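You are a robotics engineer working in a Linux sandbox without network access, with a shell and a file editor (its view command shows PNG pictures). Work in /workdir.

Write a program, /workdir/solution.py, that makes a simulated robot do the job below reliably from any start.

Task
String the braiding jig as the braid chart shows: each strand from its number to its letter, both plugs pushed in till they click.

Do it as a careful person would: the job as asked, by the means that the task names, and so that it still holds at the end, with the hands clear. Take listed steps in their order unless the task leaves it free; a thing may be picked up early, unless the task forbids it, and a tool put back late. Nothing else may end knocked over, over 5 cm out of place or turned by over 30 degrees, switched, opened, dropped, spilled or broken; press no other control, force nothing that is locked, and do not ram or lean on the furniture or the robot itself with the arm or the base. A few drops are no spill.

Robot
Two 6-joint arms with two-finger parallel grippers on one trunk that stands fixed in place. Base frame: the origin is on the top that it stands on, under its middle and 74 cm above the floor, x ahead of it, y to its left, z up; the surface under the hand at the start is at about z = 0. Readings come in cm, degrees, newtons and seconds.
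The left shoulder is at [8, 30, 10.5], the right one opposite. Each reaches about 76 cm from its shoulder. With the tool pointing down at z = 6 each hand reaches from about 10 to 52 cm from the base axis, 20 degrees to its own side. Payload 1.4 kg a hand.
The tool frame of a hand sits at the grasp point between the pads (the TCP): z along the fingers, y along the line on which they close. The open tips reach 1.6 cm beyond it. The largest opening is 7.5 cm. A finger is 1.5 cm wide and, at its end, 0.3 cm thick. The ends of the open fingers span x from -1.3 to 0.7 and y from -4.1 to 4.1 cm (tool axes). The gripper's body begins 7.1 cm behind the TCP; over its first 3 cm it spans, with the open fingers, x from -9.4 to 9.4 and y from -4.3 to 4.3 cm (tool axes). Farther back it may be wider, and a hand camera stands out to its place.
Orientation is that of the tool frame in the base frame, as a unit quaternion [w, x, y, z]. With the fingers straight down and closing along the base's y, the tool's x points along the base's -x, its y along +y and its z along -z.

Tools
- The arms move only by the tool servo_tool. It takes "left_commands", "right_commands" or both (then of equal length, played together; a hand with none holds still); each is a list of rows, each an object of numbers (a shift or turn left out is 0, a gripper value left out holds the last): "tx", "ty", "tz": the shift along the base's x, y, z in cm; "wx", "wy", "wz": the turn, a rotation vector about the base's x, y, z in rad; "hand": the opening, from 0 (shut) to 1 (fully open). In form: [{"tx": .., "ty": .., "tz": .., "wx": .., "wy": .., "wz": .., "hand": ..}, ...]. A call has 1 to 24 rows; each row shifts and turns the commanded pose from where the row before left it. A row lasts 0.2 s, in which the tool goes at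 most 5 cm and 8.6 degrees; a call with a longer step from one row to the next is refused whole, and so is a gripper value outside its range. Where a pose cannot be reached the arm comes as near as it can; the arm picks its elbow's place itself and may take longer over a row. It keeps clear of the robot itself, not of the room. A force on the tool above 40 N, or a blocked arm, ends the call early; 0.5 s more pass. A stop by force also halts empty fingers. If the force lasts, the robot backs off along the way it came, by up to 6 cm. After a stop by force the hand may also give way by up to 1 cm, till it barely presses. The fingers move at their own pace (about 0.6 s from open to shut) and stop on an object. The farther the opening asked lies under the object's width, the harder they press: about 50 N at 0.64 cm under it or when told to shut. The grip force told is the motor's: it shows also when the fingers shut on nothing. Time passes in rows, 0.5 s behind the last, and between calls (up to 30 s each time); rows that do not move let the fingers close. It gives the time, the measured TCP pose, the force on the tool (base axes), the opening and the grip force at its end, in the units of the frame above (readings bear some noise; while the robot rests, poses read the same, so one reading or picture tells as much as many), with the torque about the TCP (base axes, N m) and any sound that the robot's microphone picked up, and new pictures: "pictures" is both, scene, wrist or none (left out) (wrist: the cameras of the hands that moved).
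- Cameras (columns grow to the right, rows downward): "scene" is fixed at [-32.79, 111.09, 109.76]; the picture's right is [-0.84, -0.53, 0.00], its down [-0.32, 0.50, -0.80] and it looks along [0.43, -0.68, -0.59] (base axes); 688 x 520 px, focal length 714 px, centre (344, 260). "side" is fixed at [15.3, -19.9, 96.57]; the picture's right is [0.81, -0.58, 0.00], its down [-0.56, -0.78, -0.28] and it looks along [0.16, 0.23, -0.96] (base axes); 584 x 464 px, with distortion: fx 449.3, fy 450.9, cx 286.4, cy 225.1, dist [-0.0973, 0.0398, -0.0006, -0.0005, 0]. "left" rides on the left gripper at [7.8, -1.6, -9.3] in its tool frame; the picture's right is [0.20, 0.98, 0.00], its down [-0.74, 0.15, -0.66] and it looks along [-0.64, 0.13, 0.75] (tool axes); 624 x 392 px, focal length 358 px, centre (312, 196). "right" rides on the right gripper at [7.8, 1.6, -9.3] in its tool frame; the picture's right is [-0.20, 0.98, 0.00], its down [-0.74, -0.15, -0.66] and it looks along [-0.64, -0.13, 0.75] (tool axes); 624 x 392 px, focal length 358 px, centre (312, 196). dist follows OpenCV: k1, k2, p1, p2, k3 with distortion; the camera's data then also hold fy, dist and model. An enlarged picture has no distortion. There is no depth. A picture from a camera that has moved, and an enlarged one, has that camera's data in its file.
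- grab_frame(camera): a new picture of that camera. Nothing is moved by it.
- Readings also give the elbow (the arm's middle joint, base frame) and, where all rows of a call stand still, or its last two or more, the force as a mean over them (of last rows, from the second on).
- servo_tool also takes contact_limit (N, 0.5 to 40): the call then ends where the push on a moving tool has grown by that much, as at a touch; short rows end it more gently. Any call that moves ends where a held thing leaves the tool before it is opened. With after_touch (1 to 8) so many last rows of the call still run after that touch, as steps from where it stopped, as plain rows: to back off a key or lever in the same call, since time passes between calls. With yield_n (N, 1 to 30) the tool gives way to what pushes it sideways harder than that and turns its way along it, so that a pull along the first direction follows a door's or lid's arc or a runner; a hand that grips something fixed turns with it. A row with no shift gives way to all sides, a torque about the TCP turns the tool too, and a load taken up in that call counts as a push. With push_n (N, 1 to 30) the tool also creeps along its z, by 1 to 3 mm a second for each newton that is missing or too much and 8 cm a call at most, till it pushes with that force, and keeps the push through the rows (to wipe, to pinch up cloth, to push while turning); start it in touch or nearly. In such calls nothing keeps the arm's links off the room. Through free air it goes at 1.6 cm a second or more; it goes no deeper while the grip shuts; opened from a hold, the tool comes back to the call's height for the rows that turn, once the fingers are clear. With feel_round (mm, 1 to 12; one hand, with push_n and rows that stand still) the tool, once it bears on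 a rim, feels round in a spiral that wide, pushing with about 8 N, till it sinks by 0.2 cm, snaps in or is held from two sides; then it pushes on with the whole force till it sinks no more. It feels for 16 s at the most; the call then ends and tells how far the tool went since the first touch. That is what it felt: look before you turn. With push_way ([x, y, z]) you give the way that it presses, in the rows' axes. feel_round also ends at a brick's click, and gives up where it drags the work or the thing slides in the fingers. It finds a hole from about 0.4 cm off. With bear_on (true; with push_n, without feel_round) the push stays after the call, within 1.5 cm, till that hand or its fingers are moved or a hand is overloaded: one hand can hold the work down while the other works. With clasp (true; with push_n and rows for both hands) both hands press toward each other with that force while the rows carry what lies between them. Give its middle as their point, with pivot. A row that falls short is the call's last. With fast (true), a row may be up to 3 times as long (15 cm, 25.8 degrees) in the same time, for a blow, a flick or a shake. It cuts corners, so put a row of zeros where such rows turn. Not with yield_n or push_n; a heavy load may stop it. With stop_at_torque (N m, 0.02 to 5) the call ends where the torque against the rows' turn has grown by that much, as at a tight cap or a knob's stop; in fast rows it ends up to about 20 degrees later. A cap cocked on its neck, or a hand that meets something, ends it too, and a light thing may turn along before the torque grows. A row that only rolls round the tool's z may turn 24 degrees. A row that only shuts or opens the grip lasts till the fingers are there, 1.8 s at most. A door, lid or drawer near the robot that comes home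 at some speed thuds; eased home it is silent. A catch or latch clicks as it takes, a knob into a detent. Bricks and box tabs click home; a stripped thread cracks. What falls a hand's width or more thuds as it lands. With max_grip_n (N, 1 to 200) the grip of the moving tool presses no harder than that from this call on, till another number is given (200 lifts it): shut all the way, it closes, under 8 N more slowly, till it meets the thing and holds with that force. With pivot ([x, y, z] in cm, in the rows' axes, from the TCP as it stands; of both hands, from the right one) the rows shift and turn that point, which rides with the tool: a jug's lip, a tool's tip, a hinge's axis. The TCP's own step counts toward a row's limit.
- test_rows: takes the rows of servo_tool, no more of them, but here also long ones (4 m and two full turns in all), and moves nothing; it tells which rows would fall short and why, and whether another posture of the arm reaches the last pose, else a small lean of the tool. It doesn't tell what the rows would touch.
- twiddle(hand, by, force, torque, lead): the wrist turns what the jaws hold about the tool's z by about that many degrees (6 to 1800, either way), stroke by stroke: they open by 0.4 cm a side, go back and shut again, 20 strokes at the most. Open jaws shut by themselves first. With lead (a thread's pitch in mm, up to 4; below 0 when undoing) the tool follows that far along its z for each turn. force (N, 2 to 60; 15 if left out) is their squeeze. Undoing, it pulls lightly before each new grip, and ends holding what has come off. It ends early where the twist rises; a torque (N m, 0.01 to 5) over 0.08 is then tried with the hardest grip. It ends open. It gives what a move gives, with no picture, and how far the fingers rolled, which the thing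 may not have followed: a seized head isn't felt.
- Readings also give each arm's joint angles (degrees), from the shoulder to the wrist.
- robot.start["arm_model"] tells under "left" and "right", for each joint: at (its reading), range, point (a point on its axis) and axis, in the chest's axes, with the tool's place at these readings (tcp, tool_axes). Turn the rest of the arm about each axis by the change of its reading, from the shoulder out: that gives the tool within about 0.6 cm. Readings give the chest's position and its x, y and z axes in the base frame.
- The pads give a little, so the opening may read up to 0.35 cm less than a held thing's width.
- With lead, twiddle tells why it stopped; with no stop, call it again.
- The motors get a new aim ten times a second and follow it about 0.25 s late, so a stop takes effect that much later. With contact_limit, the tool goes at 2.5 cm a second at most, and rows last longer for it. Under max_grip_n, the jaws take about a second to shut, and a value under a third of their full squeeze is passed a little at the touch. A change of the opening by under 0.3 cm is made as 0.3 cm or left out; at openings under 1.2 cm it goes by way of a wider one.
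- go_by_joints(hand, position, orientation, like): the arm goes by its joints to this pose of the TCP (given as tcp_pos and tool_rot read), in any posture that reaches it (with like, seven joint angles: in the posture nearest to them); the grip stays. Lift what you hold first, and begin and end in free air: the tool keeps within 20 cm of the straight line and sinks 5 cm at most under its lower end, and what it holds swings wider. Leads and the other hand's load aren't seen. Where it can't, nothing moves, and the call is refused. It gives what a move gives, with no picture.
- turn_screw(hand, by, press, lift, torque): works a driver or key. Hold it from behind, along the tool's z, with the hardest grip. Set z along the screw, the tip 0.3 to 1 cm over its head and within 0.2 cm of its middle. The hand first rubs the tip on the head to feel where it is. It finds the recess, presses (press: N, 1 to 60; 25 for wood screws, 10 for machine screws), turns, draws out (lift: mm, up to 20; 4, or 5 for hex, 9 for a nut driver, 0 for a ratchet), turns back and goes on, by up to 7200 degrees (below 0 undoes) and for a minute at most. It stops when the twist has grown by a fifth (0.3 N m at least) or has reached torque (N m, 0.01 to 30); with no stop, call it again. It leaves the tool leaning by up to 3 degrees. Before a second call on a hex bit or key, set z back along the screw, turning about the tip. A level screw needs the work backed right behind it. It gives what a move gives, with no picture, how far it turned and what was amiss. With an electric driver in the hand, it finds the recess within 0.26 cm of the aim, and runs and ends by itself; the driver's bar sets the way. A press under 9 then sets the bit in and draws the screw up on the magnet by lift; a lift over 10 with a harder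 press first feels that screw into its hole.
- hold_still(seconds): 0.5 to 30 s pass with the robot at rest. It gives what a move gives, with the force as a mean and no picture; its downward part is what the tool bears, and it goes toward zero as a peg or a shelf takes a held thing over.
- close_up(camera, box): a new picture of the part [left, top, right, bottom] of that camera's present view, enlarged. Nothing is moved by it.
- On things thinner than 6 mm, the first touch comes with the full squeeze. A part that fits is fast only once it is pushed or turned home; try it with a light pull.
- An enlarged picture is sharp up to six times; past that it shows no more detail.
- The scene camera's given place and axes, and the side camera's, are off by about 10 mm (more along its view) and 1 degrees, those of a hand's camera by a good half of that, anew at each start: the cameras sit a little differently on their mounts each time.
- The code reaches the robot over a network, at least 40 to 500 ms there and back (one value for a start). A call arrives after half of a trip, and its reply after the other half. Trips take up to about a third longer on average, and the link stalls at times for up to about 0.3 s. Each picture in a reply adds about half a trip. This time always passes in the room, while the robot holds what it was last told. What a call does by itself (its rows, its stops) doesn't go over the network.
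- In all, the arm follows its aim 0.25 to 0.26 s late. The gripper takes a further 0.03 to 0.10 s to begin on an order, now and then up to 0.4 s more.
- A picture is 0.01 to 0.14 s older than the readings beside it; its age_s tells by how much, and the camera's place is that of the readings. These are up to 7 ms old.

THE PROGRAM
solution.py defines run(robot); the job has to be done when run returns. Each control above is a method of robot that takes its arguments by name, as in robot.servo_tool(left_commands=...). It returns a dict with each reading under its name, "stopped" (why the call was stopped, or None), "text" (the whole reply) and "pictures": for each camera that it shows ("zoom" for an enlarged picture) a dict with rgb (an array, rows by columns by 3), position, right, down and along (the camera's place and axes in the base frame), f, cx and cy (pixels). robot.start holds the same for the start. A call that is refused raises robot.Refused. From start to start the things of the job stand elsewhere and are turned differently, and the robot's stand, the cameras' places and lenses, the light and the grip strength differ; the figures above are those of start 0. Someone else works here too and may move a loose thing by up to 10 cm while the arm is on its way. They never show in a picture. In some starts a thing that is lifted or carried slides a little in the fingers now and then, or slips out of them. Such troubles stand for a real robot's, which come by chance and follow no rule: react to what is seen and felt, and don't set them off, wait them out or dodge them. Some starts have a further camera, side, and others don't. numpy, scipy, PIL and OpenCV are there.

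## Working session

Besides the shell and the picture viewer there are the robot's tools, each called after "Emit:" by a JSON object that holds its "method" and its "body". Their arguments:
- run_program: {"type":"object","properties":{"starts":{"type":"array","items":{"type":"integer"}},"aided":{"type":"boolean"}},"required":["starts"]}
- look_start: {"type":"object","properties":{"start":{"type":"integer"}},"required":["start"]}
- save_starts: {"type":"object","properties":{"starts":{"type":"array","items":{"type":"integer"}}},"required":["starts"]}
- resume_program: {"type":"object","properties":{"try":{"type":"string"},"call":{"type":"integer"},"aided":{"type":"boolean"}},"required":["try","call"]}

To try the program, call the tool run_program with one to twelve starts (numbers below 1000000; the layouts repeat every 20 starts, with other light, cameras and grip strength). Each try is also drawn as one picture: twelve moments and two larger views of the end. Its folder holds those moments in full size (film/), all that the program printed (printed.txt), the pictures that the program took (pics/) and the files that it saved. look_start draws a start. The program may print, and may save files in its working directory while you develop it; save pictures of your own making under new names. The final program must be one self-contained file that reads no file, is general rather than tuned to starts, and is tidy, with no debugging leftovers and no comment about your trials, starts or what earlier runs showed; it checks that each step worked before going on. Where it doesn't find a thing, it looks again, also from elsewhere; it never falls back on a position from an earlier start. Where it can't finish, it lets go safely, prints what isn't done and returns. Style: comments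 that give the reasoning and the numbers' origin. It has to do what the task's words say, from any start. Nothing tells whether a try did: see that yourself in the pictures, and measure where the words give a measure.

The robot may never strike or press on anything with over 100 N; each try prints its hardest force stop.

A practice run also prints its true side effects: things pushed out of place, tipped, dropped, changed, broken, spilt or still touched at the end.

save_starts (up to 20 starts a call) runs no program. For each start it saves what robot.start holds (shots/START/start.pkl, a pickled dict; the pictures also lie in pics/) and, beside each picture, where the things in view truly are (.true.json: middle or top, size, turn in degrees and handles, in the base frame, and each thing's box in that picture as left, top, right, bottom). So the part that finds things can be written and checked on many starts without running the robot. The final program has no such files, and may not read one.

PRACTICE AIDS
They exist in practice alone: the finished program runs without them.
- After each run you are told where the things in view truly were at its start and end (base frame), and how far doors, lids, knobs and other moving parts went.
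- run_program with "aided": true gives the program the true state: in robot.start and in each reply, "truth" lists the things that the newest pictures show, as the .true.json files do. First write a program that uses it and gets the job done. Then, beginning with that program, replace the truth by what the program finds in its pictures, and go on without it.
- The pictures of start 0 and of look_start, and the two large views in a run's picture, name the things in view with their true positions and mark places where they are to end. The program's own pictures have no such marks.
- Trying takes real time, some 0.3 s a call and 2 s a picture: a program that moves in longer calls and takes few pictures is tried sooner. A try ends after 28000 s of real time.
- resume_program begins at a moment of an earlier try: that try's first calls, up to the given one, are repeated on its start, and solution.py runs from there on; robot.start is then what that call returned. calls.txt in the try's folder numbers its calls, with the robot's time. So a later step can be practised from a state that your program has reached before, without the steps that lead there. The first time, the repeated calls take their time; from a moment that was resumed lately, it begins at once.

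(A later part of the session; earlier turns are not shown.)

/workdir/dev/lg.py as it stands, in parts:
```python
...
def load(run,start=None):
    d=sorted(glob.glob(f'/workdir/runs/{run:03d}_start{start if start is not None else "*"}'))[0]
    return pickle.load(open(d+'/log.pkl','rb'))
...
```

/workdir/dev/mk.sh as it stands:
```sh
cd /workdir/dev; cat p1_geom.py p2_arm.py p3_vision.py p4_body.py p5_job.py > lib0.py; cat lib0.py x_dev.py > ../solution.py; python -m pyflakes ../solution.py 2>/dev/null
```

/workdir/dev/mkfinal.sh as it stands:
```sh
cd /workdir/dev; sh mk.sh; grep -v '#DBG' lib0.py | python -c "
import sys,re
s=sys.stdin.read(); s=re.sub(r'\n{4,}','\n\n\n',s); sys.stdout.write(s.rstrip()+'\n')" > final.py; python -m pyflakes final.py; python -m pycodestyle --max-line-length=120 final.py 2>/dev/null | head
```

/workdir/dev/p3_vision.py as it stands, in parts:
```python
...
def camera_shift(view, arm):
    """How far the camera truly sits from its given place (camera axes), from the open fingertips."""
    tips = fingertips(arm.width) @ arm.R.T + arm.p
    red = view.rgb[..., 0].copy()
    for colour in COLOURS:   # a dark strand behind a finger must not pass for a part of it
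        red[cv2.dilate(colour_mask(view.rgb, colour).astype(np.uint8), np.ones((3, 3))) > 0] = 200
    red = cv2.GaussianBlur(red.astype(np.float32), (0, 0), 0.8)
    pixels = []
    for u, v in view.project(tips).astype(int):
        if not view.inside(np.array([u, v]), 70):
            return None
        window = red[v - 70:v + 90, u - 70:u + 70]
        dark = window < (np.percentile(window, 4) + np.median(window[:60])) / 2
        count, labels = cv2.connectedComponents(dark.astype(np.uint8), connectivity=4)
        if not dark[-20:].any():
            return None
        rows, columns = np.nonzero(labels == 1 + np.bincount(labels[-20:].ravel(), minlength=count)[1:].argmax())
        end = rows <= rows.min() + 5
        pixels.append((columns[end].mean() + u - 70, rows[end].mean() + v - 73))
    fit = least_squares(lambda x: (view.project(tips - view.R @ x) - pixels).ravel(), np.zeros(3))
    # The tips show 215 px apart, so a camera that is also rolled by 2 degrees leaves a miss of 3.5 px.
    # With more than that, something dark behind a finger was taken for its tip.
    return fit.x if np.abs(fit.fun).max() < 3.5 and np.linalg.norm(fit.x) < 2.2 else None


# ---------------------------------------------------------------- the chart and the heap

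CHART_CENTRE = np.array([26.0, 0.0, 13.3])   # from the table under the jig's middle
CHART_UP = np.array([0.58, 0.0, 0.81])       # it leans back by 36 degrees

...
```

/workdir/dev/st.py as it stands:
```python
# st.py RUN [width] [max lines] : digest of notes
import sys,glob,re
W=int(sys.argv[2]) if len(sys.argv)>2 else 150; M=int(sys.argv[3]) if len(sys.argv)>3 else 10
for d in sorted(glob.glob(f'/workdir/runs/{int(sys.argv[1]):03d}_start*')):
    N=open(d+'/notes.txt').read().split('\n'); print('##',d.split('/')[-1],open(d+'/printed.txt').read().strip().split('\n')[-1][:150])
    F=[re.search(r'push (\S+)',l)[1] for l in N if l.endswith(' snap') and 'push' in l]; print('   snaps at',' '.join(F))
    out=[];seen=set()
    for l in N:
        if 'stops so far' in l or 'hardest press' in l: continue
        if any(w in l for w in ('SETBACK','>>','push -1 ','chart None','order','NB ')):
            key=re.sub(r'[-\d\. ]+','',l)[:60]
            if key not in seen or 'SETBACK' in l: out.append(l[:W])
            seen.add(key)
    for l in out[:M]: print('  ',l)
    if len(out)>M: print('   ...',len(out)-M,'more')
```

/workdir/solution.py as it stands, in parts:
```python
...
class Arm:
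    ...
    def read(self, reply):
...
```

```bash
cd /workdir/dev; cat > t_shift5.py <<'E'
import pickle,numpy as np
np.set_printoptions(precision=2,suppress=True,linewidth=200,legacy='1.25')
R=pickle.load(open('shifts.pkl','rb'))
def consensus(S):
    S=S[np.abs(S[:,4])<5]
    P=S[:,5:9]; D=np.abs(P[:,None]-P[None]).max(-1); k=(D<3).sum(1).argmax(); m=D[k]<3
    return np.median(S[m,1:4],0), np.median(S[m,4]), m.sum(), S[~m]
C={};bad=[]
for name,o in R:
    for h,S in o.items():
        if len(S)<5: continue
        c=consensus(S); C[(name.split('start')[1],h)]=np.r_[c[0],np.linalg.norm(c[0]),c[1],c[2]]
        bad+=[np.r_[b[1:5],np.linalg.norm(b[1:4]-c[0])] for b in c[3] if abs(b[4])<3.5]
A=np.array(list(C.values())); print(len(A),'mean',A.mean(0),'sd',A.std(0))
for k,v in sorted(C.items(),key=lambda kv:-kv[1][3])[:10]: print(k,v)
print(np.sort(A[:,2])[[0,1,2,3,4,-5,-4,-3,-2,-1]])
bad=np.array(bad); bad=bad[bad[:,4]>0.5]; print(len(bad),'outliers; norm',np.sort(np.linalg.norm(bad[:,:3],axis=1)))
E
python t_shift5.py; ls ../shots | wc -l
```

```text
176 mean [ 0.01 -0.07  0.11  0.8   0.16 10.16] sd [0.38 0.36 0.68 0.34 0.69 4.86]
('88', 'left') [-0.   -0.32  1.98  2.    0.96  7.  ]
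('4308', 'left') [ 0.05 -0.12  1.88  1.88  1.35  8.  ]
('42', 'right') [-0.01 -0.75  1.56  1.73 -0.75 19.  ]
('4216', 'left') [ 0.24  0.38  1.5   1.57  2.09 10.  ]
('4412', 'right') [ 0.31 -0.03  1.48  1.51  0.62 12.  ]
('69', 'right') [ 0.18  0.08  1.47  1.49  1.53 10.  ]
('63', 'right') [-0.86 -0.46  1.12  1.48  0.42 10.  ]
('55', 'left') [ 0.24 -0.31  1.41  1.47  0.71 12.  ]
('4216', 'right') [-0.42  0.49  1.28  1.43 -0.05 17.  ]
('83', 'right') [-0.75 -0.25  1.17  1.41 -0.77 10.  ]
[-1.21 -1.21 -1.2  -1.12 -1.08  1.48  1.5   1.56  1.88  1.98]
253 outliers; norm [ 0.24  0.29  0.39  0.44  0.47  0.49  0.49  0.51  0.51  0.56  0.56  0.58  0.58  0.58  0.61  0.62  0.64  0.66  0.67  0.69  0.69  0.69  0.73  0.74  0.74  0.78  0.8   0.81  0.82  0.82  0.82  0.84  0.86
  0.88  0.89  0.91  0.93  0.94  1.01  1.04  1.05  1.06  1.07  1.1   1.1   1.11  1.11  1.13  1.14  1.16  1.19  1.21  1.22  1.25  1.26  1.3   1.3   1.34  1.35  1.38  1.38  1.38  1.4   1.4   1.4   1.43
  1.47  1.47  1.48  1.49  1.5   1.52  1.57  1.6   1.63  1.64  1.64  1.64  1.67  1.71  1.71  1.72  1.72  1.73  1.74  1.74  1.74  1.75  1.8   1.81  1.85  1.86  1.87  1.89  1.9   1.94  2.    2.    2.
  2.    2.02  2.05  2.05  2.05  2.07  2.09  2.09  2.13  2.17  2.19  2.2   2.29  2.29  2.29  2.3   2.3   2.3   2.31  2.31  2.32  2.33  2.34  2.35  2.36  2.39  2.41  2.42  2.42  2.42  2.43  2.44  2.46
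  2.46  2.47  2.48  2.5   2.5   2.53  2.54  2.55  2.55  2.59  2.64  2.65  2.65  2.66  2.7   2.71  2.73  2.74  2.74  2.76  2.77  2.8   2.8   2.81  2.84  2.85  2.85  2.86  2.86  2.88  2.89  2.91  2.97
  3.    3.03  3.05  3.06  3.08  3.08  3.13  3.16  3.16  3.16  3.17  3.18  3.21  3.21  3.23  3.23  3.26  3.31  3.32  3.34  3.35  3.41  3.42  3.43  3.43  3.45  3.55  3.6   3.65  3.65  3.66  3.75  3.79
  3.8   3.81  3.81  3.83  3.87  3.87  3.9   3.91  3.99  4.    4.02  4.16  4.25  4.27  4.36  4.36  4.45  4.61  4.61  4.64  4.65  4.7   4.72  4.72  4.78  4.79  4.81  4.86  4.89  5.04  5.15  5.17  5.19
  5.2   5.21  5.3   5.5   5.53  5.55  5.56  6.03  6.11  6.36  6.57  6.94  7.14  7.55  7.68  7.89  7.97  8.63  8.69 21.74 24.7  25.15]
20
```

```bash
cd /workdir/dev; cat > t_shift6.py <<'E'
import pickle,numpy as np
np.set_printoptions(precision=2,suppress=True,linewidth=200,legacy='1.25')
R=pickle.load(open('shifts.pkl','rb'))
def consensus(S):
    S=S[np.abs(S[:,4])<5]
    P=S[:,5:9]; D=np.abs(P[:,None]-P[None]).max(-1); k=(D<3).sum(1).argmax(); m=D[k]<3
    return np.median(S[m,1:4],0)
def med(t,n):
    def f(S):
        ok=(np.abs(S[:,4])<t)&(np.linalg.norm(S[:,1:4],axis=1)<n)
        return np.median(S[ok,1:4],0) if ok.any() else np.zeros(3)
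    return f
def mode(t,n):
    def f(S):
        ok=(np.abs(S[:,4])<t)&(np.linalg.norm(S[:,1:4],axis=1)<n)
        X=S[ok,1:4]
        if not len(X): return np.zeros(3)
        near=np.linalg.norm(X[:,None]-X,axis=2)<0.3
        return np.median(X[near[near.sum(1).argmax()]],0)
    return f
for label,f in [(f'{g.__name__} {t} {n}',g(t,n)) for g in (med,mode) for t,n in ((3.5,2.2),(3.5,2.6),(3.5,3.0))]:
    E=[]
    for name,o in R:
        for h,S in o.items():
            if len(S)<10: continue
            c=consensus(S)
            E.append((max(np.linalg.norm(f(S[:k])-c) for k in range(8,len(S)+1)),name,h))
    E.sort(reverse=True)
    print(label,'err',np.percentile([e[0] for e in E],[50,90,99]),[(round(e,2),n,h) for e,n,h in E[:5]])
E
python t_shift6.py
```

```text
med 3.5 2.2 err [0.04 0.09 0.34] [(0.36, '022_start32', 'right'), (0.35, '024_start32', 'right'), (0.34, '025_start58', 'right'), (0.22, '026_start72', 'right'), (0.14, '024_start32', 'left')]
med 3.5 2.6 err [0.04 0.09 0.35] [(0.66, '025_start58', 'right'), (0.36, '022_start32', 'right'), (0.35, '024_start32', 'right'), (0.22, '026_start72', 'right'), (0.14, '024_start32', 'left')]
med 3.5 3.0 err [0.04 0.09 0.35] [(1.13, '025_start58', 'right'), (0.36, '022_start32', 'right'), (0.35, '024_start32', 'right'), (0.22, '026_start72', 'right'), (0.14, '024_start32', 'left')]
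mode 3.5 2.2 err [0.04 0.08 0.65] [(0.72, '022_start32', 'right'), (0.71, '024_start32', 'right'), (0.65, '026_start72', 'right'), (0.13, '020_start12', 'left'), (0.13, '024_start52', 'right')]
mode 3.5 2.6 err [0.04 0.08 0.65] [(0.72, '022_start32', 'right'), (0.71, '024_start32', 'right'), (0.65, '026_start72', 'right'), (0.13, '020_start12', 'left'), (0.13, '024_start52', 'right')]
mode 3.5 3.0 err [0.04 0.08 0.65] [(0.72, '022_start32', 'right'), (0.71, '024_start32', 'right'), (0.65, '026_start72', 'right'), (0.13, '020_start12', 'left'), (0.13, '024_start52', 'right')]
```

```bash
cd /workdir/dev; python - <<'E'
s=open('p3_vision.py').read()
old=s[s.index("    # The tips show 215 px apart"):s.index("\n\n\n# ---------------------------------------------------------------- the chart")]
new=("    # The tips show 215 px apart, so a camera that is also rolled by 2 degrees leaves a miss of 3.5 px.\n"
     "    # With more, or with a shift of four times the stated error, something dark was taken for a tip.\n"
     "    return fit.x if np.abs(fit.fun).max() < 3.5 and np.linalg.norm(fit.x) < 2.6 else None")
open('p3_vision.py','w').write(s.replace(old,new))
E
diff p3_vision.v042 p3_vision.py; sh mk.sh; python -c "import ast;ast.parse(open('/workdir/solution.py').read())"
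```

```text
383c383,385
<     return fit.x if np.abs(fit.fun).max() < 1.5 and np.linalg.norm(fit.x) < 2.2 else None
---
>     # The tips show 215 px apart, so a camera that is also rolled by 2 degrees leaves a miss of 3.5 px.
>     # With more, or with a shift of four times the stated error, something dark was taken for a tip.
>     return fit.x if np.abs(fit.fun).max() < 3.5 and np.linalg.norm(fit.x) < 2.6 else None
```

Emit:
{"method": "run_program", "body": {"starts": [5212,4216,4412,4308]}}

```text
start 5212: the program ran to its end; ended at 935 s after 571 calls; force stops 0; side effects: none; picture: runs/044_start5212/film.png
truly, at the start (base frame, cm): orange strand middle [28.2, 18.1, 0.4]; orange cord plug middle [15.7, 19.7, 0.7], turned -102.0 degrees; orange cord plug middle [40.8, 16.4, 0.7], turned -93.0 degrees; green strand middle [25.8, -27.1, 0.4]; green cord plug middle [14.2, -22.3, 0.7], turned -109.0 degrees; green cord plug middle [37.9, -30.7, 0.7], turned -109.0 degrees; blue strand middle [18.0, 15.8, 0.4]; blue cord plug middle [5.5, 14.8, 0.6], turned -87.0 degrees; blue cord plug middle [30.6, 15.2, 0.6], turned -92.0 degrees; yellow strand middle [19.6, -16.9, 0.4]; yellow cord plug middle [7.0, -16.2, 0.7], turned -91.0 degrees; yellow cord plug middle [32.2, -16.5, 0.7], turned -91.0 degrees; round bead middle [20.5, 50.5, 0.9], turned 29.0 degrees; braid chart middle [53.9, 0.5, 13.3], turned -90.0 degrees; bead leaflet middle [53.9, 61.5, 13.3], turned -90.0 degrees
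truly, at the end (base frame, cm): orange strand middle [31.0, -0.2, 2.5]; orange cord plug middle [33.5, 10.3, 3.3], turned 180.0 degrees; orange cord plug middle [25.5, -9.4, 3.3], turned 180.0 degrees; green strand middle [33.6, 1.0, 2.5]; green cord plug middle [33.5, -9.4, 3.3], turned 0.0 degrees; green cord plug middle [29.5, 10.3, 3.2], turned 0.0 degrees; blue strand middle [21.7, 1.1, 2.3]; blue cord plug middle [21.5, -9.4, 3.3], turned 1.0 degrees; blue cord plug middle [25.5, 10.4, 3.2], turned 0.0 degrees; yellow strand middle [27.0, 1.1, 2.4]; yellow cord plug middle [29.5, -9.4, 3.3], turned 0.0 degrees; yellow cord plug middle [21.5, 10.3, 3.2], turned 0.0 degrees; round bead middle [20.5, 50.5, 0.9], turned 29.0 degrees; bead leaflet middle [53.9, 61.5, 13.3], turned -90.0 degrees; braid chart middle [53.9, 0.5, 13.3], turned -90.0 degrees
All eight plugs have clicked into the sockets that the chart shows.
seated 8 {'blue': 2, 'yellow': 3, 'orange': 2, 'green': 3}

start 4216: the program ran to its end; ended at 528 s after 289 calls; force stops 0; side effects: none; picture: runs/044_start4216/film.png
truly, at the start (base frame, cm): orange strand middle [24.0, 15.4, 0.4]; orange cord plug middle [11.4, 14.7, 0.7], turned -89.0 degrees; orange cord plug middle [36.5, 15.0, 0.7], turned -89.0 degrees; green strand middle [26.8, -17.2, 0.4]; green cord plug middle [15.9, -11.0, 0.6], turned -117.0 degrees; green cord plug middle [38.4, -22.1, 0.6], turned -115.0 degrees; blue strand middle [37.0, 21.7, 0.4]; blue cord plug middle [24.5, 23.0, 0.7], turned -98.0 degrees; blue cord plug middle [49.4, 19.3, 0.7], turned -98.0 degrees; yellow strand middle [26.1, -24.9, 0.4]; yellow cord plug middle [13.9, -21.7, 0.7], turned -102.0 degrees; yellow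 cord plug middle [38.5, -26.9, 0.7], turned -102.0 degrees; round bead middle [37.5, 38.5, 0.9], turned -73.0 degrees; hex bead middle [30.5, 38.5, 0.8], turned -5.0 degrees; brass stopper middle [37.5, 45.5, 0.8], turned 90.0 degrees; hex bead middle [44.5, 45.5, 0.8], turned -39.0 degrees
truly, at the end (base frame, cm): orange strand middle [40.6, -5.1, 2.4]; orange cord plug middle [43.5, 5.4, 3.3], turned -180.0 degrees; orange cord plug middle [35.5, -14.4, 3.3], turned 179.0 degrees; green strand middle [43.6, -4.0, 2.6]; green cord plug middle [43.5, -14.4, 3.3], turned 0.0 degrees; green cord plug middle [39.5, 5.4, 3.3], turned 0.0 degrees; blue strand middle [35.6, -5.1, 2.3]; blue cord plug middle [35.5, 5.4, 3.3], turned -180.0 degrees; blue cord plug middle [31.5, -14.4, 3.3], turned 180.0 degrees; yellow strand middle [34.4, -5.2, 2.4]; yellow cord plug middle [31.5, 5.4, 3.3], turned 179.0 degrees; yellow cord plug middle [39.5, -14.4, 3.3], turned -180.0 degrees; hex bead middle [30.5, 38.5, 0.8], turned -5.0 degrees; round bead middle [37.5, 38.5, 0.9], turned -73.0 degrees; bead leaflet middle [63.9, 56.5, 13.3], turned -90.0 degrees; braid chart middle [64.1, -5.2, 13.3], turned -89.0 degrees
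All eight plugs have clicked into the sockets that the chart shows.
seated 8 {'blue': 2, 'yellow': 2, 'orange': 2, 'green': 2}

start 4412: the program ran to its end; ended at 666 s after 509 calls; force stops 0; side effects: none; picture: runs/044_start4412/film.png
truly, at the start (base frame, cm): orange strand middle [28.2, 18.1, 0.4]; orange cord plug middle [15.7, 19.7, 0.7], turned -102.0 degrees; orange cord plug middle [40.8, 16.4, 0.7], turned -93.0 degrees; green strand middle [25.8, -27.1, 0.4]; green cord plug middle [14.2, -22.3, 0.7], turned -109.0 degrees; green cord plug middle [37.9, -30.7, 0.7], turned -109.0 degrees; blue strand middle [18.0, 15.8, 0.4]; blue cord plug middle [5.5, 14.8, 0.6], turned -87.0 degrees; blue cord plug middle [30.6, 15.2, 0.6], turned -92.0 degrees; yellow strand middle [19.6, -16.9, 0.4]; yellow cord plug middle [7.0, -16.2, 0.7], turned -91.0 degrees; yellow cord plug middle [32.2, -16.5, 0.7], turned -91.0 degrees; round bead middle [27.5, 43.5, 0.9], turned -73.0 degrees; hex bead middle [34.5, 50.5, 0.8], turned -39.0 degrees; hex bead middle [20.5, 43.5, 0.8], turned -5.0 degrees; brass stopper middle [27.5, 50.5, 0.8], turned 90.0 degrees
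truly, at the end (base frame, cm): orange strand middle [30.8, -0.1, 2.5]; orange cord plug middle [33.5, 10.4, 3.3], turned 180.0 degrees; orange cord plug middle [25.5, -9.4, 3.3], turned 180.0 degrees; green strand middle [33.7, 0.9, 2.5]; green cord plug middle [33.5, -9.4, 3.3], turned 0.0 degrees; green cord plug middle [29.5, 10.3, 3.2], turned 0.0 degrees; blue strand middle [22.0, 1.0, 2.3]; blue cord plug middle [21.5, -9.3, 3.3], turned 1.0 degrees; blue cord plug middle [25.5, 10.4, 3.3], turned 0.0 degrees; yellow strand middle [26.9, 1.1, 2.4]; yellow cord plug middle [29.5, -9.4, 3.3], turned 0.0 degrees; yellow cord plug middle [21.5, 10.4, 3.2], turned -1.0 degrees; round bead middle [27.5, 43.5, 0.9], turned -73.0 degrees; hex bead middle [20.5, 43.5, 0.8], turned -5.0 degrees; brass stopper middle [27.5, 50.5, 0.8], turned 90.0 degrees; hex bead middle [34.5, 50.5, 0.8], turned -39.0 degrees
All eight plugs have clicked into the sockets that the chart shows.
seated 8 {'blue': 2, 'yellow': 3, 'orange': 2, 'green': 3}

start 4308: the program ran to its end; ended at 666 s after 377 calls; force stops 0; side effects: none; picture: runs/044_start4308/film.png
truly, at the start (base frame, cm): orange strand middle [27.9, 13.3, 0.4]; orange cord plug middle [15.5, 15.2, 0.7], turned -101.0 degrees; orange cord plug middle [40.2, 10.4, 0.7], turned -101.0 degrees; green strand middle [28.0, -26.4, 0.4]; green cord plug middle [15.6, -24.6, 0.7], turned -94.0 degrees; green cord plug middle [40.6, -27.2, 0.7], turned -95.0 degrees; blue strand middle [34.0, 23.5, 0.4]; blue cord plug middle [21.5, 24.0, 0.7], turned -95.0 degrees; blue cord plug middle [46.5, 21.9, 0.7], turned -95.0 degrees; yellow strand middle [26.9, -27.1, 0.5]; yellow cord plug middle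 [14.5, -29.6, 0.6], turned -77.0 degrees; yellow cord plug middle [38.9, -23.4, 0.6], turned -75.0 degrees; round bead middle [37.5, 38.5, 0.9], turned -73.0 degrees; hex bead middle [30.5, 38.5, 0.8], turned -5.0 degrees; brass stopper middle [37.5, 45.5, 0.8], turned 90.0 degrees; hex bead middle [44.5, 45.5, 0.8], turned -39.0 degrees
truly, at the end (base frame, cm): orange strand middle [40.9, -5.2, 2.6]; orange cord plug middle [43.5, 5.4, 3.3], turned -179.0 degrees; orange cord plug middle [35.5, -14.4, 3.3], turned -180.0 degrees; green strand middle [43.6, -4.0, 2.5]; green cord plug middle [43.5, -14.4, 3.3], turned 0.0 degrees; green cord plug middle [39.5, 5.4, 3.3], turned 1.0 degrees; blue strand middle [33.9, -4.6, 4.5]; blue cord plug middle [35.5, 5.4, 3.2], turned -179.0 degrees; blue cord plug middle [31.5, -14.4, 3.3], turned -179.0 degrees; yellow strand middle [37.1, -3.7, 2.9]; yellow cord plug middle [39.5, -14.4, 3.3], turned 0.0 degrees; yellow cord plug middle [31.5, 5.4, 3.3], turned 0.0 degrees; hex bead middle [30.5, 38.5, 0.8], turned -5.0 degrees; round bead middle [37.5, 38.5, 0.9], turned -73.0 degrees; round bead middle [30.5, 45.5, 0.9], turned 29.0 degrees; brass stopper middle [37.5, 45.5, 0.8], turned 90.0 degrees
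All eight plugs have clicked into the sockets that the chart shows.
seated 8 {'blue': 3, 'yellow': 3, 'orange': 2, 'green': 2}
```

```bash
cd /workdir/dev; python st.py 44 170 14; grep -n "held\|==" ../runs/044_start5212/notes.txt | cut -c1-170
```

```text
## 044_start4216 seated 8 {'blue': 2, 'yellow': 2, 'orange': 2, 'green': 2}
   snaps at 19 16 16 19 16 19 16 19
   [14] order ['blue', 'yellow', 'orange', 'green']
## 044_start4308 seated 8 {'blue': 3, 'yellow': 3, 'orange': 2, 'green': 2}
   snaps at 16 16 16 19 16 16 16 16
   [14] order ['blue', 'yellow', 'orange', 'green']
   [54] NB gone blue
   [87] NB lay blue [-14.77   1.86   0.65] -140
   [162] NB lay yellow [ 13.08 -30.12   0.65] -6
## 044_start4412 seated 8 {'blue': 2, 'yellow': 3, 'orange': 2, 'green': 3}
   snaps at 16 16 16 16 16 16 16 19
   [13] order ['blue', 'yellow', 'orange', 'green']
   [238] NB lay yellow [ 18.69 -35.6    0.65] -9
   [433] NB lay green [ 22.99 -29.34   0.65] 0
## 044_start5212 seated 8 {'blue': 2, 'yellow': 3, 'orange': 2, 'green': 3}
   snaps at 16 16 16 16 19 19 16 16
   [13] order ['blue', 'yellow', 'orange', 'green']
   [75] NB gone blue
   [287] NB lay yellow [ 18.64 -35.59   0.65] -9
   [390]   push -1 [-0.29 -1.78 -0.17] [0.29 0.66 0.11] [-1.12, 1.69, -0.28] None
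   [496] NB lay green [ 22.99 -29.38   0.65] 0
30:[19] == blue 22 left True 0 18 0 [-23.56  13.96   0.65] -175 3.1 
46:[33] == blue 33 right True 0 10 0 [-24.75  14.8    0.65] -177 4.4 
54:[39] == blue -3 right True 0 0 0 [-21.41  13.67   0.55] -179 3.2 
61:[46] held 0.99 [ 1.75 -0.01  0.99] [1.   0.   0.01] 1.75 0.98
71:[55] held 0.9 [ 1.79 -0.06  1.06] [ 1.   -0.01  0.01] 1.79 1.04
88:[71] == blue 16 left True 0 0 0 [-14.93   9.23   0.32] 118 2.5 
102:[82] == blue 71 left True 0 10 0 [-14.97   9.23   0.32] 118 3.0 
119:[96] == blue 120 right False 0 0 0 [-15.06   9.4    0.32] 121 2.9 
126:[101] == blue 17 left True 0 0 0 [-15.49  12.24   0.62] 132 1.2 
134:[107] == blue -76 left True 0 0 0 [-18.5   12.91   0.56] 134 2.1 
141:[114] held 0.93 [1.64 0.02 1.02] [ 1.  0. -0.] 1.64 1.03
148:[120] held 0.97 [1.66 0.05 1.02] [ 1.    0.01 -0.01] 1.66 1.03
167:[138] == yellow 38 left True 0 -18 0 [-24.35 -15.71   0.63] 174 3.7 
200:[169] == yellow 130 right False 15 0 0 [  5.63 -18.08   0.59] -3 0.8 
239:[206] == yellow 153 right True -12 0 8.5 [-13.61 -17.58   0.65] 165 1.2 
288:[253] == yellow 236 right False 0 0 4 [  0.98 -16.96   0.65] 0 0.1 
314:[277] == yellow 121 right False 0 0 4 [  1.08 -17.21   0.65] -1 0.2 
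338:[298] == yellow 11 right True 0 0 0 [ -4.08 -31.99   0.65] 171 11.3 
343:[301] == yellow 11 right True 0 0 0 [ -4.61 -31.67   0.7 ] 169 11.0 
350:[308] held 0.97 [ 1.49 -0.    0.97] [ 1.   -0.01  0.01] 1.49 0.95
360:[318] held 0.94 [ 1.62 -0.05  1.05] [ 1.   -0.01  0.02] 1.62 1.02
374:[331] == yellow 19 left True 0 0 0 [-14.72   6.07   0.32] 167 2.1 
381:[336] == yellow 19 left True 0 0 0 [-14.34   6.55   0.32] 160 1.7 
388:[343] held 0.98 [ 1.6  -0.    0.82] [1.   0.01 0.05] 1.6 0.74
395:[349] held 0.99 [1.59 0.02 0.9 ] [1.   0.01 0.05] 1.59 0.82
407:[360] == orange 14 left True 0 -10 0 [-12.94  19.08   0.62] 170 1.4 
413:[364] == orange 13 left True 0 -10 0 [-12.97  19.16   0.51] 170 1.7 
421:[372] held 0.99 [1.77 0.01 1.08] [1.   0.01 0.02] 1.77 1.05
431:[381] held 1.0 [1.79 0.04 1.04] [1.   0.02 0.02] 1.79 1.0
444:[394] held 1.0 [1.82 0.05 1.06] [1.   0.02 0.05] 1.82 0.97
459:[408] == orange 44 right True 0 -18 0 [-10.25  -7.25   1.62] -164 0.5 
466:[413] == orange 24 right True 0 0 0 [-9.81 -6.01  1.62] -159 0.8 
473:[420] held 1.0 [ 1.31 -0.02  1.1 ] [ 0.99 -0.01  0.17] 1.33 0.87
480:[426] held 1.0 [ 1.38 -0.05  1.12] [ 0.98 -0.    0.17] 1.41 0.87
495:[440] == green 11 right True 0 -10 0 [-14.52 -22.77   0.98] 150 3.3 
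521:[464] == green 123 right False 15 0 0 [  8.99 -30.79   0.62] -22 6.8 
544:[485] == green 94 right False 15 0 0 [  9.63 -30.92   0.66] -22 6.9 
566:[507] == green 9 right True 0 0 0 [ -4.01 -29.38   0.65] -180 10.2 
571:[510] == green 9 right True 0 0 0 [ -5.23 -31.3    0.7 ] -177 11.5 
578:[517] held 0.98 [1.44 0.   0.97] [ 1.   -0.01  0.03] 1.44 0.94
588:[527] held 0.97 [ 1.59 -0.05  0.97] [ 1.   -0.01  0.03] 1.59 0.92
602:[540] == green 29 left True 0 10 0 [-12.66   4.85   0.76] 148 0.7 
609:[545] == green 20 left True 0 0 0 [-13.08   5.49   0.32] 158 1.0 
617:[553] held 0.99 [ 1.62 -0.    1.02] [0.99 0.02 0.13] 1.63 0.8
624:[559] held 0.98 [1.7  0.04 1.06] [0.99 0.01 0.13] 1.72 0.83
```

```bash
cd /workdir/dev; sed -n '421,458p' ../runs/044_start5212/notes.txt | cut -c1-200; ls ../runs/044_start5212/pics | grep png | awk -F_ '$1>300' | tr '\n' ' ' | cut -c1-900
```

```text
[372] held 0.99 [1.77 0.01 1.08] [1.   0.01 0.02] 1.77 1.05
[373]    l to [16.   19.38  5.63] err [-0.02  0.03  0.02] [-0.15 -0.48 -0.42]
[374]    l to [21.   19.41 12.5 ] err [-0.16  0.09 -0.26] [0.44 1.01 0.14]
[375]    l to [22.33 18.44 29.  ] err [-0.02 -0.05  0.23] [-0.62 -0.41 -0.4 ]
[376]    l to [17.77 -0.77 30.98] err [ 0.14 -0.22 -0.36] [0.53 1.03 0.06]
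[377]    l to [17.77 -0.77 20.  ] err [-0.06  0.16  0.14] [-0.23  0.12 -0.14]
[378]    l to [28.52  9.89  8.58] err [-0.12  0.1  -0.03] [-0.65  0.5   0.29]
[378] rail (6, ([27.17, 10.53,  3.3 ]), ([-2.38, -0.18,  1.69]))
[379]    l to [33.05  6.06  7.03] err [-0.07  0.05 -0.06] [ 0.3   0.11 -0.32]
[380]    l to [33.04  6.26  4.52] err [ 0.12 -0.01  0.19] [-0.21 -0.23 -0.13]
[381] held 1.0 [1.79 0.04 1.04] [1.   0.02 0.02] 1.79 1.0
[382]    l to [33.02  7.23  4.43] err [ 0.08 -0.09  0.05] [-0.13 -0.18 -0.07]
[382] rail (2, ([27.17, 10.69,  3.08]), ([-2.38, -0.28,  1.44]))
[383]    l to [32.99  8.07  4.19] err [-0.1   0.02 -0.14] [-0.06 -0.09  0.18]
[383]  gap 0.1 [-0.1  -0.07 -0.14]
[384]   push 6 [-0.14  0.5   0.11] [-0.99 -0.27 -0.46] [-0.1, -9.17, 0.89] None
[385]   push 12 [-0.17  0.67  0.06] [-0.38  0.07 -0.21] [-0.94, -11.95, -1.49] None
[386]   push 16 [-0.18  0.76  0.05] [ 0.12  0.41 -0.4 ] [-0.9, -15.51, -0.71] None
[387]   push 19 [-0.2   0.85  0.03] [ 0.33  0.51 -0.13] [-0.2, -17.97, -0.82] None
[388]   push 22 [-0.3   1.04 -0.05] [ 0.65  0.68 -0.09] [1.04, -22.51, 0.13] None
[390]   push -1 [-0.29 -1.78 -0.17] [0.29 0.66 0.11] [-1.12, 1.69, -0.28] None
[392]    l to [33.04  5.77  4.28] err [-0.22  0.48 -0.31] [0.94 0.51 0.55]
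[393]    l to [33.03  6.37  4.26] err [ 0.08 -0.13  0.01] [ 0.02 -0.09 -0.38]
[394] held 1.0 [1.82 0.05 1.06] [1.   0.02 0.05] 1.82 0.97
[395]    l to [33.    7.31  4.18] err [-0.12  0.15  0.08] [-0.28  0.19 -0.33]
[395] rail (2, ([27.14, 10.72,  3.07]), ([-2.38, -0.29,  1.42]))
[396]    l to [32.95  8.04  4.14] err [ 0.04 -0.11 -0.02] [-0.09 -0.21  0.2 ]
[396]  gap 0.1 [ 0.03 -0.21 -0.03]
[397]   push 6 [-0.18  0.97  0.19] [ 0.61 -0.06 -0.25] [-0.98, -7.27, 2.09] None
[398]   push 12 [-0.21  1.27  0.16] [ 0.52 -0.16 -0.18] [-0.33, -13.55, 0.74] None
[399]   push 16 [-0.22  1.42  0.19] [ 0.35  0.   -0.2 ] [-0.4, -16.96, 1.32] None
[400]   push 19 [-0.24  1.88  0.2 ] [0.82 0.26 0.52] [-0.58, -18.43, 0.97] snap
[403]    l to [31.91  9.26  7.73] err [ 0.04  0.44 -0.08] [0.92 0.36 0.37]
[404]    l to [31.95  9.7  12.5 ] err [0.04 0.01 0.03] [0.15 0.17 0.02]
[405]    l to [31. 33. 14.] err [-0.09 -0.16  0.17] [ 0.55 -0.44  0.28]
[406]    r to [ 16.   -12.61  14.  ] err [-0.08 -0.31  0.05] [-0.82 -0.49  0.97]
[407] test every row is in reach
[408] test every row is in reach
314_right.png 315_right.png 337_right.png 341_zoom.png 343_zoom.png 347_zoom.png 354_right.png 358_zoom.png 359_right.png 370_left.png 375_left.png 379_zoom.png 381_zoom.png 384_zoom.png 388_left.png 391_zoom.png 392_left.png 405_left.png 409_zoom.png 411_zoom.png 415_zoom.png 422_left.png 425_zoom.png 426_left.png 439_zoom.png 440_left.png 451_right.png 457_right.png 461_zoom.png 463_zoom.png 466_zoom.png 469_right.png 472_zoom.png 474_right.png 489_right.png 514_right.png 535_zoom.png 537_zoom.png 557_right.png 561_zoom.png 563_zoom.png 566_zoom.png 574_right.png 577_zoom.png 578_right.png 588_left.png 594_left.png 598_zoom.png 600_zoom.png 604_zoom.png 607_left.png 610_zoom.png 611_left.png 621_left.png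 623_right.png 
```

```bash
cd /workdir/dev; sh mkfinal.sh 2>/dev/null; cp final.py ../solution.py; diff final_v042.py ../solution.py; md5sum ../solution.py; grep -n "DBG\|note(\|DEBUG\|open(" ../solution.py; awk 'length>120' ../solution.py | wc -l; python -c "import ast;ast.parse(open('/workdir/solution.py').read())"
```

```text
604c604,606
<     return fit.x if np.abs(fit.fun).max() < 1.5 and np.linalg.norm(fit.x) < 2.2 else None
---
>     # The tips show 215 px apart, so a camera that is also rolled by 2 degrees leaves a miss of 3.5 px.
>     # With more, or with a shift of four times the stated error, something dark was taken for a tip.
>     return fit.x if np.abs(fit.fun).max() < 3.5 and np.linalg.norm(fit.x) < 2.6 else None
de13497bd39759d77067d2914c95183a  ../solution.py
0
```

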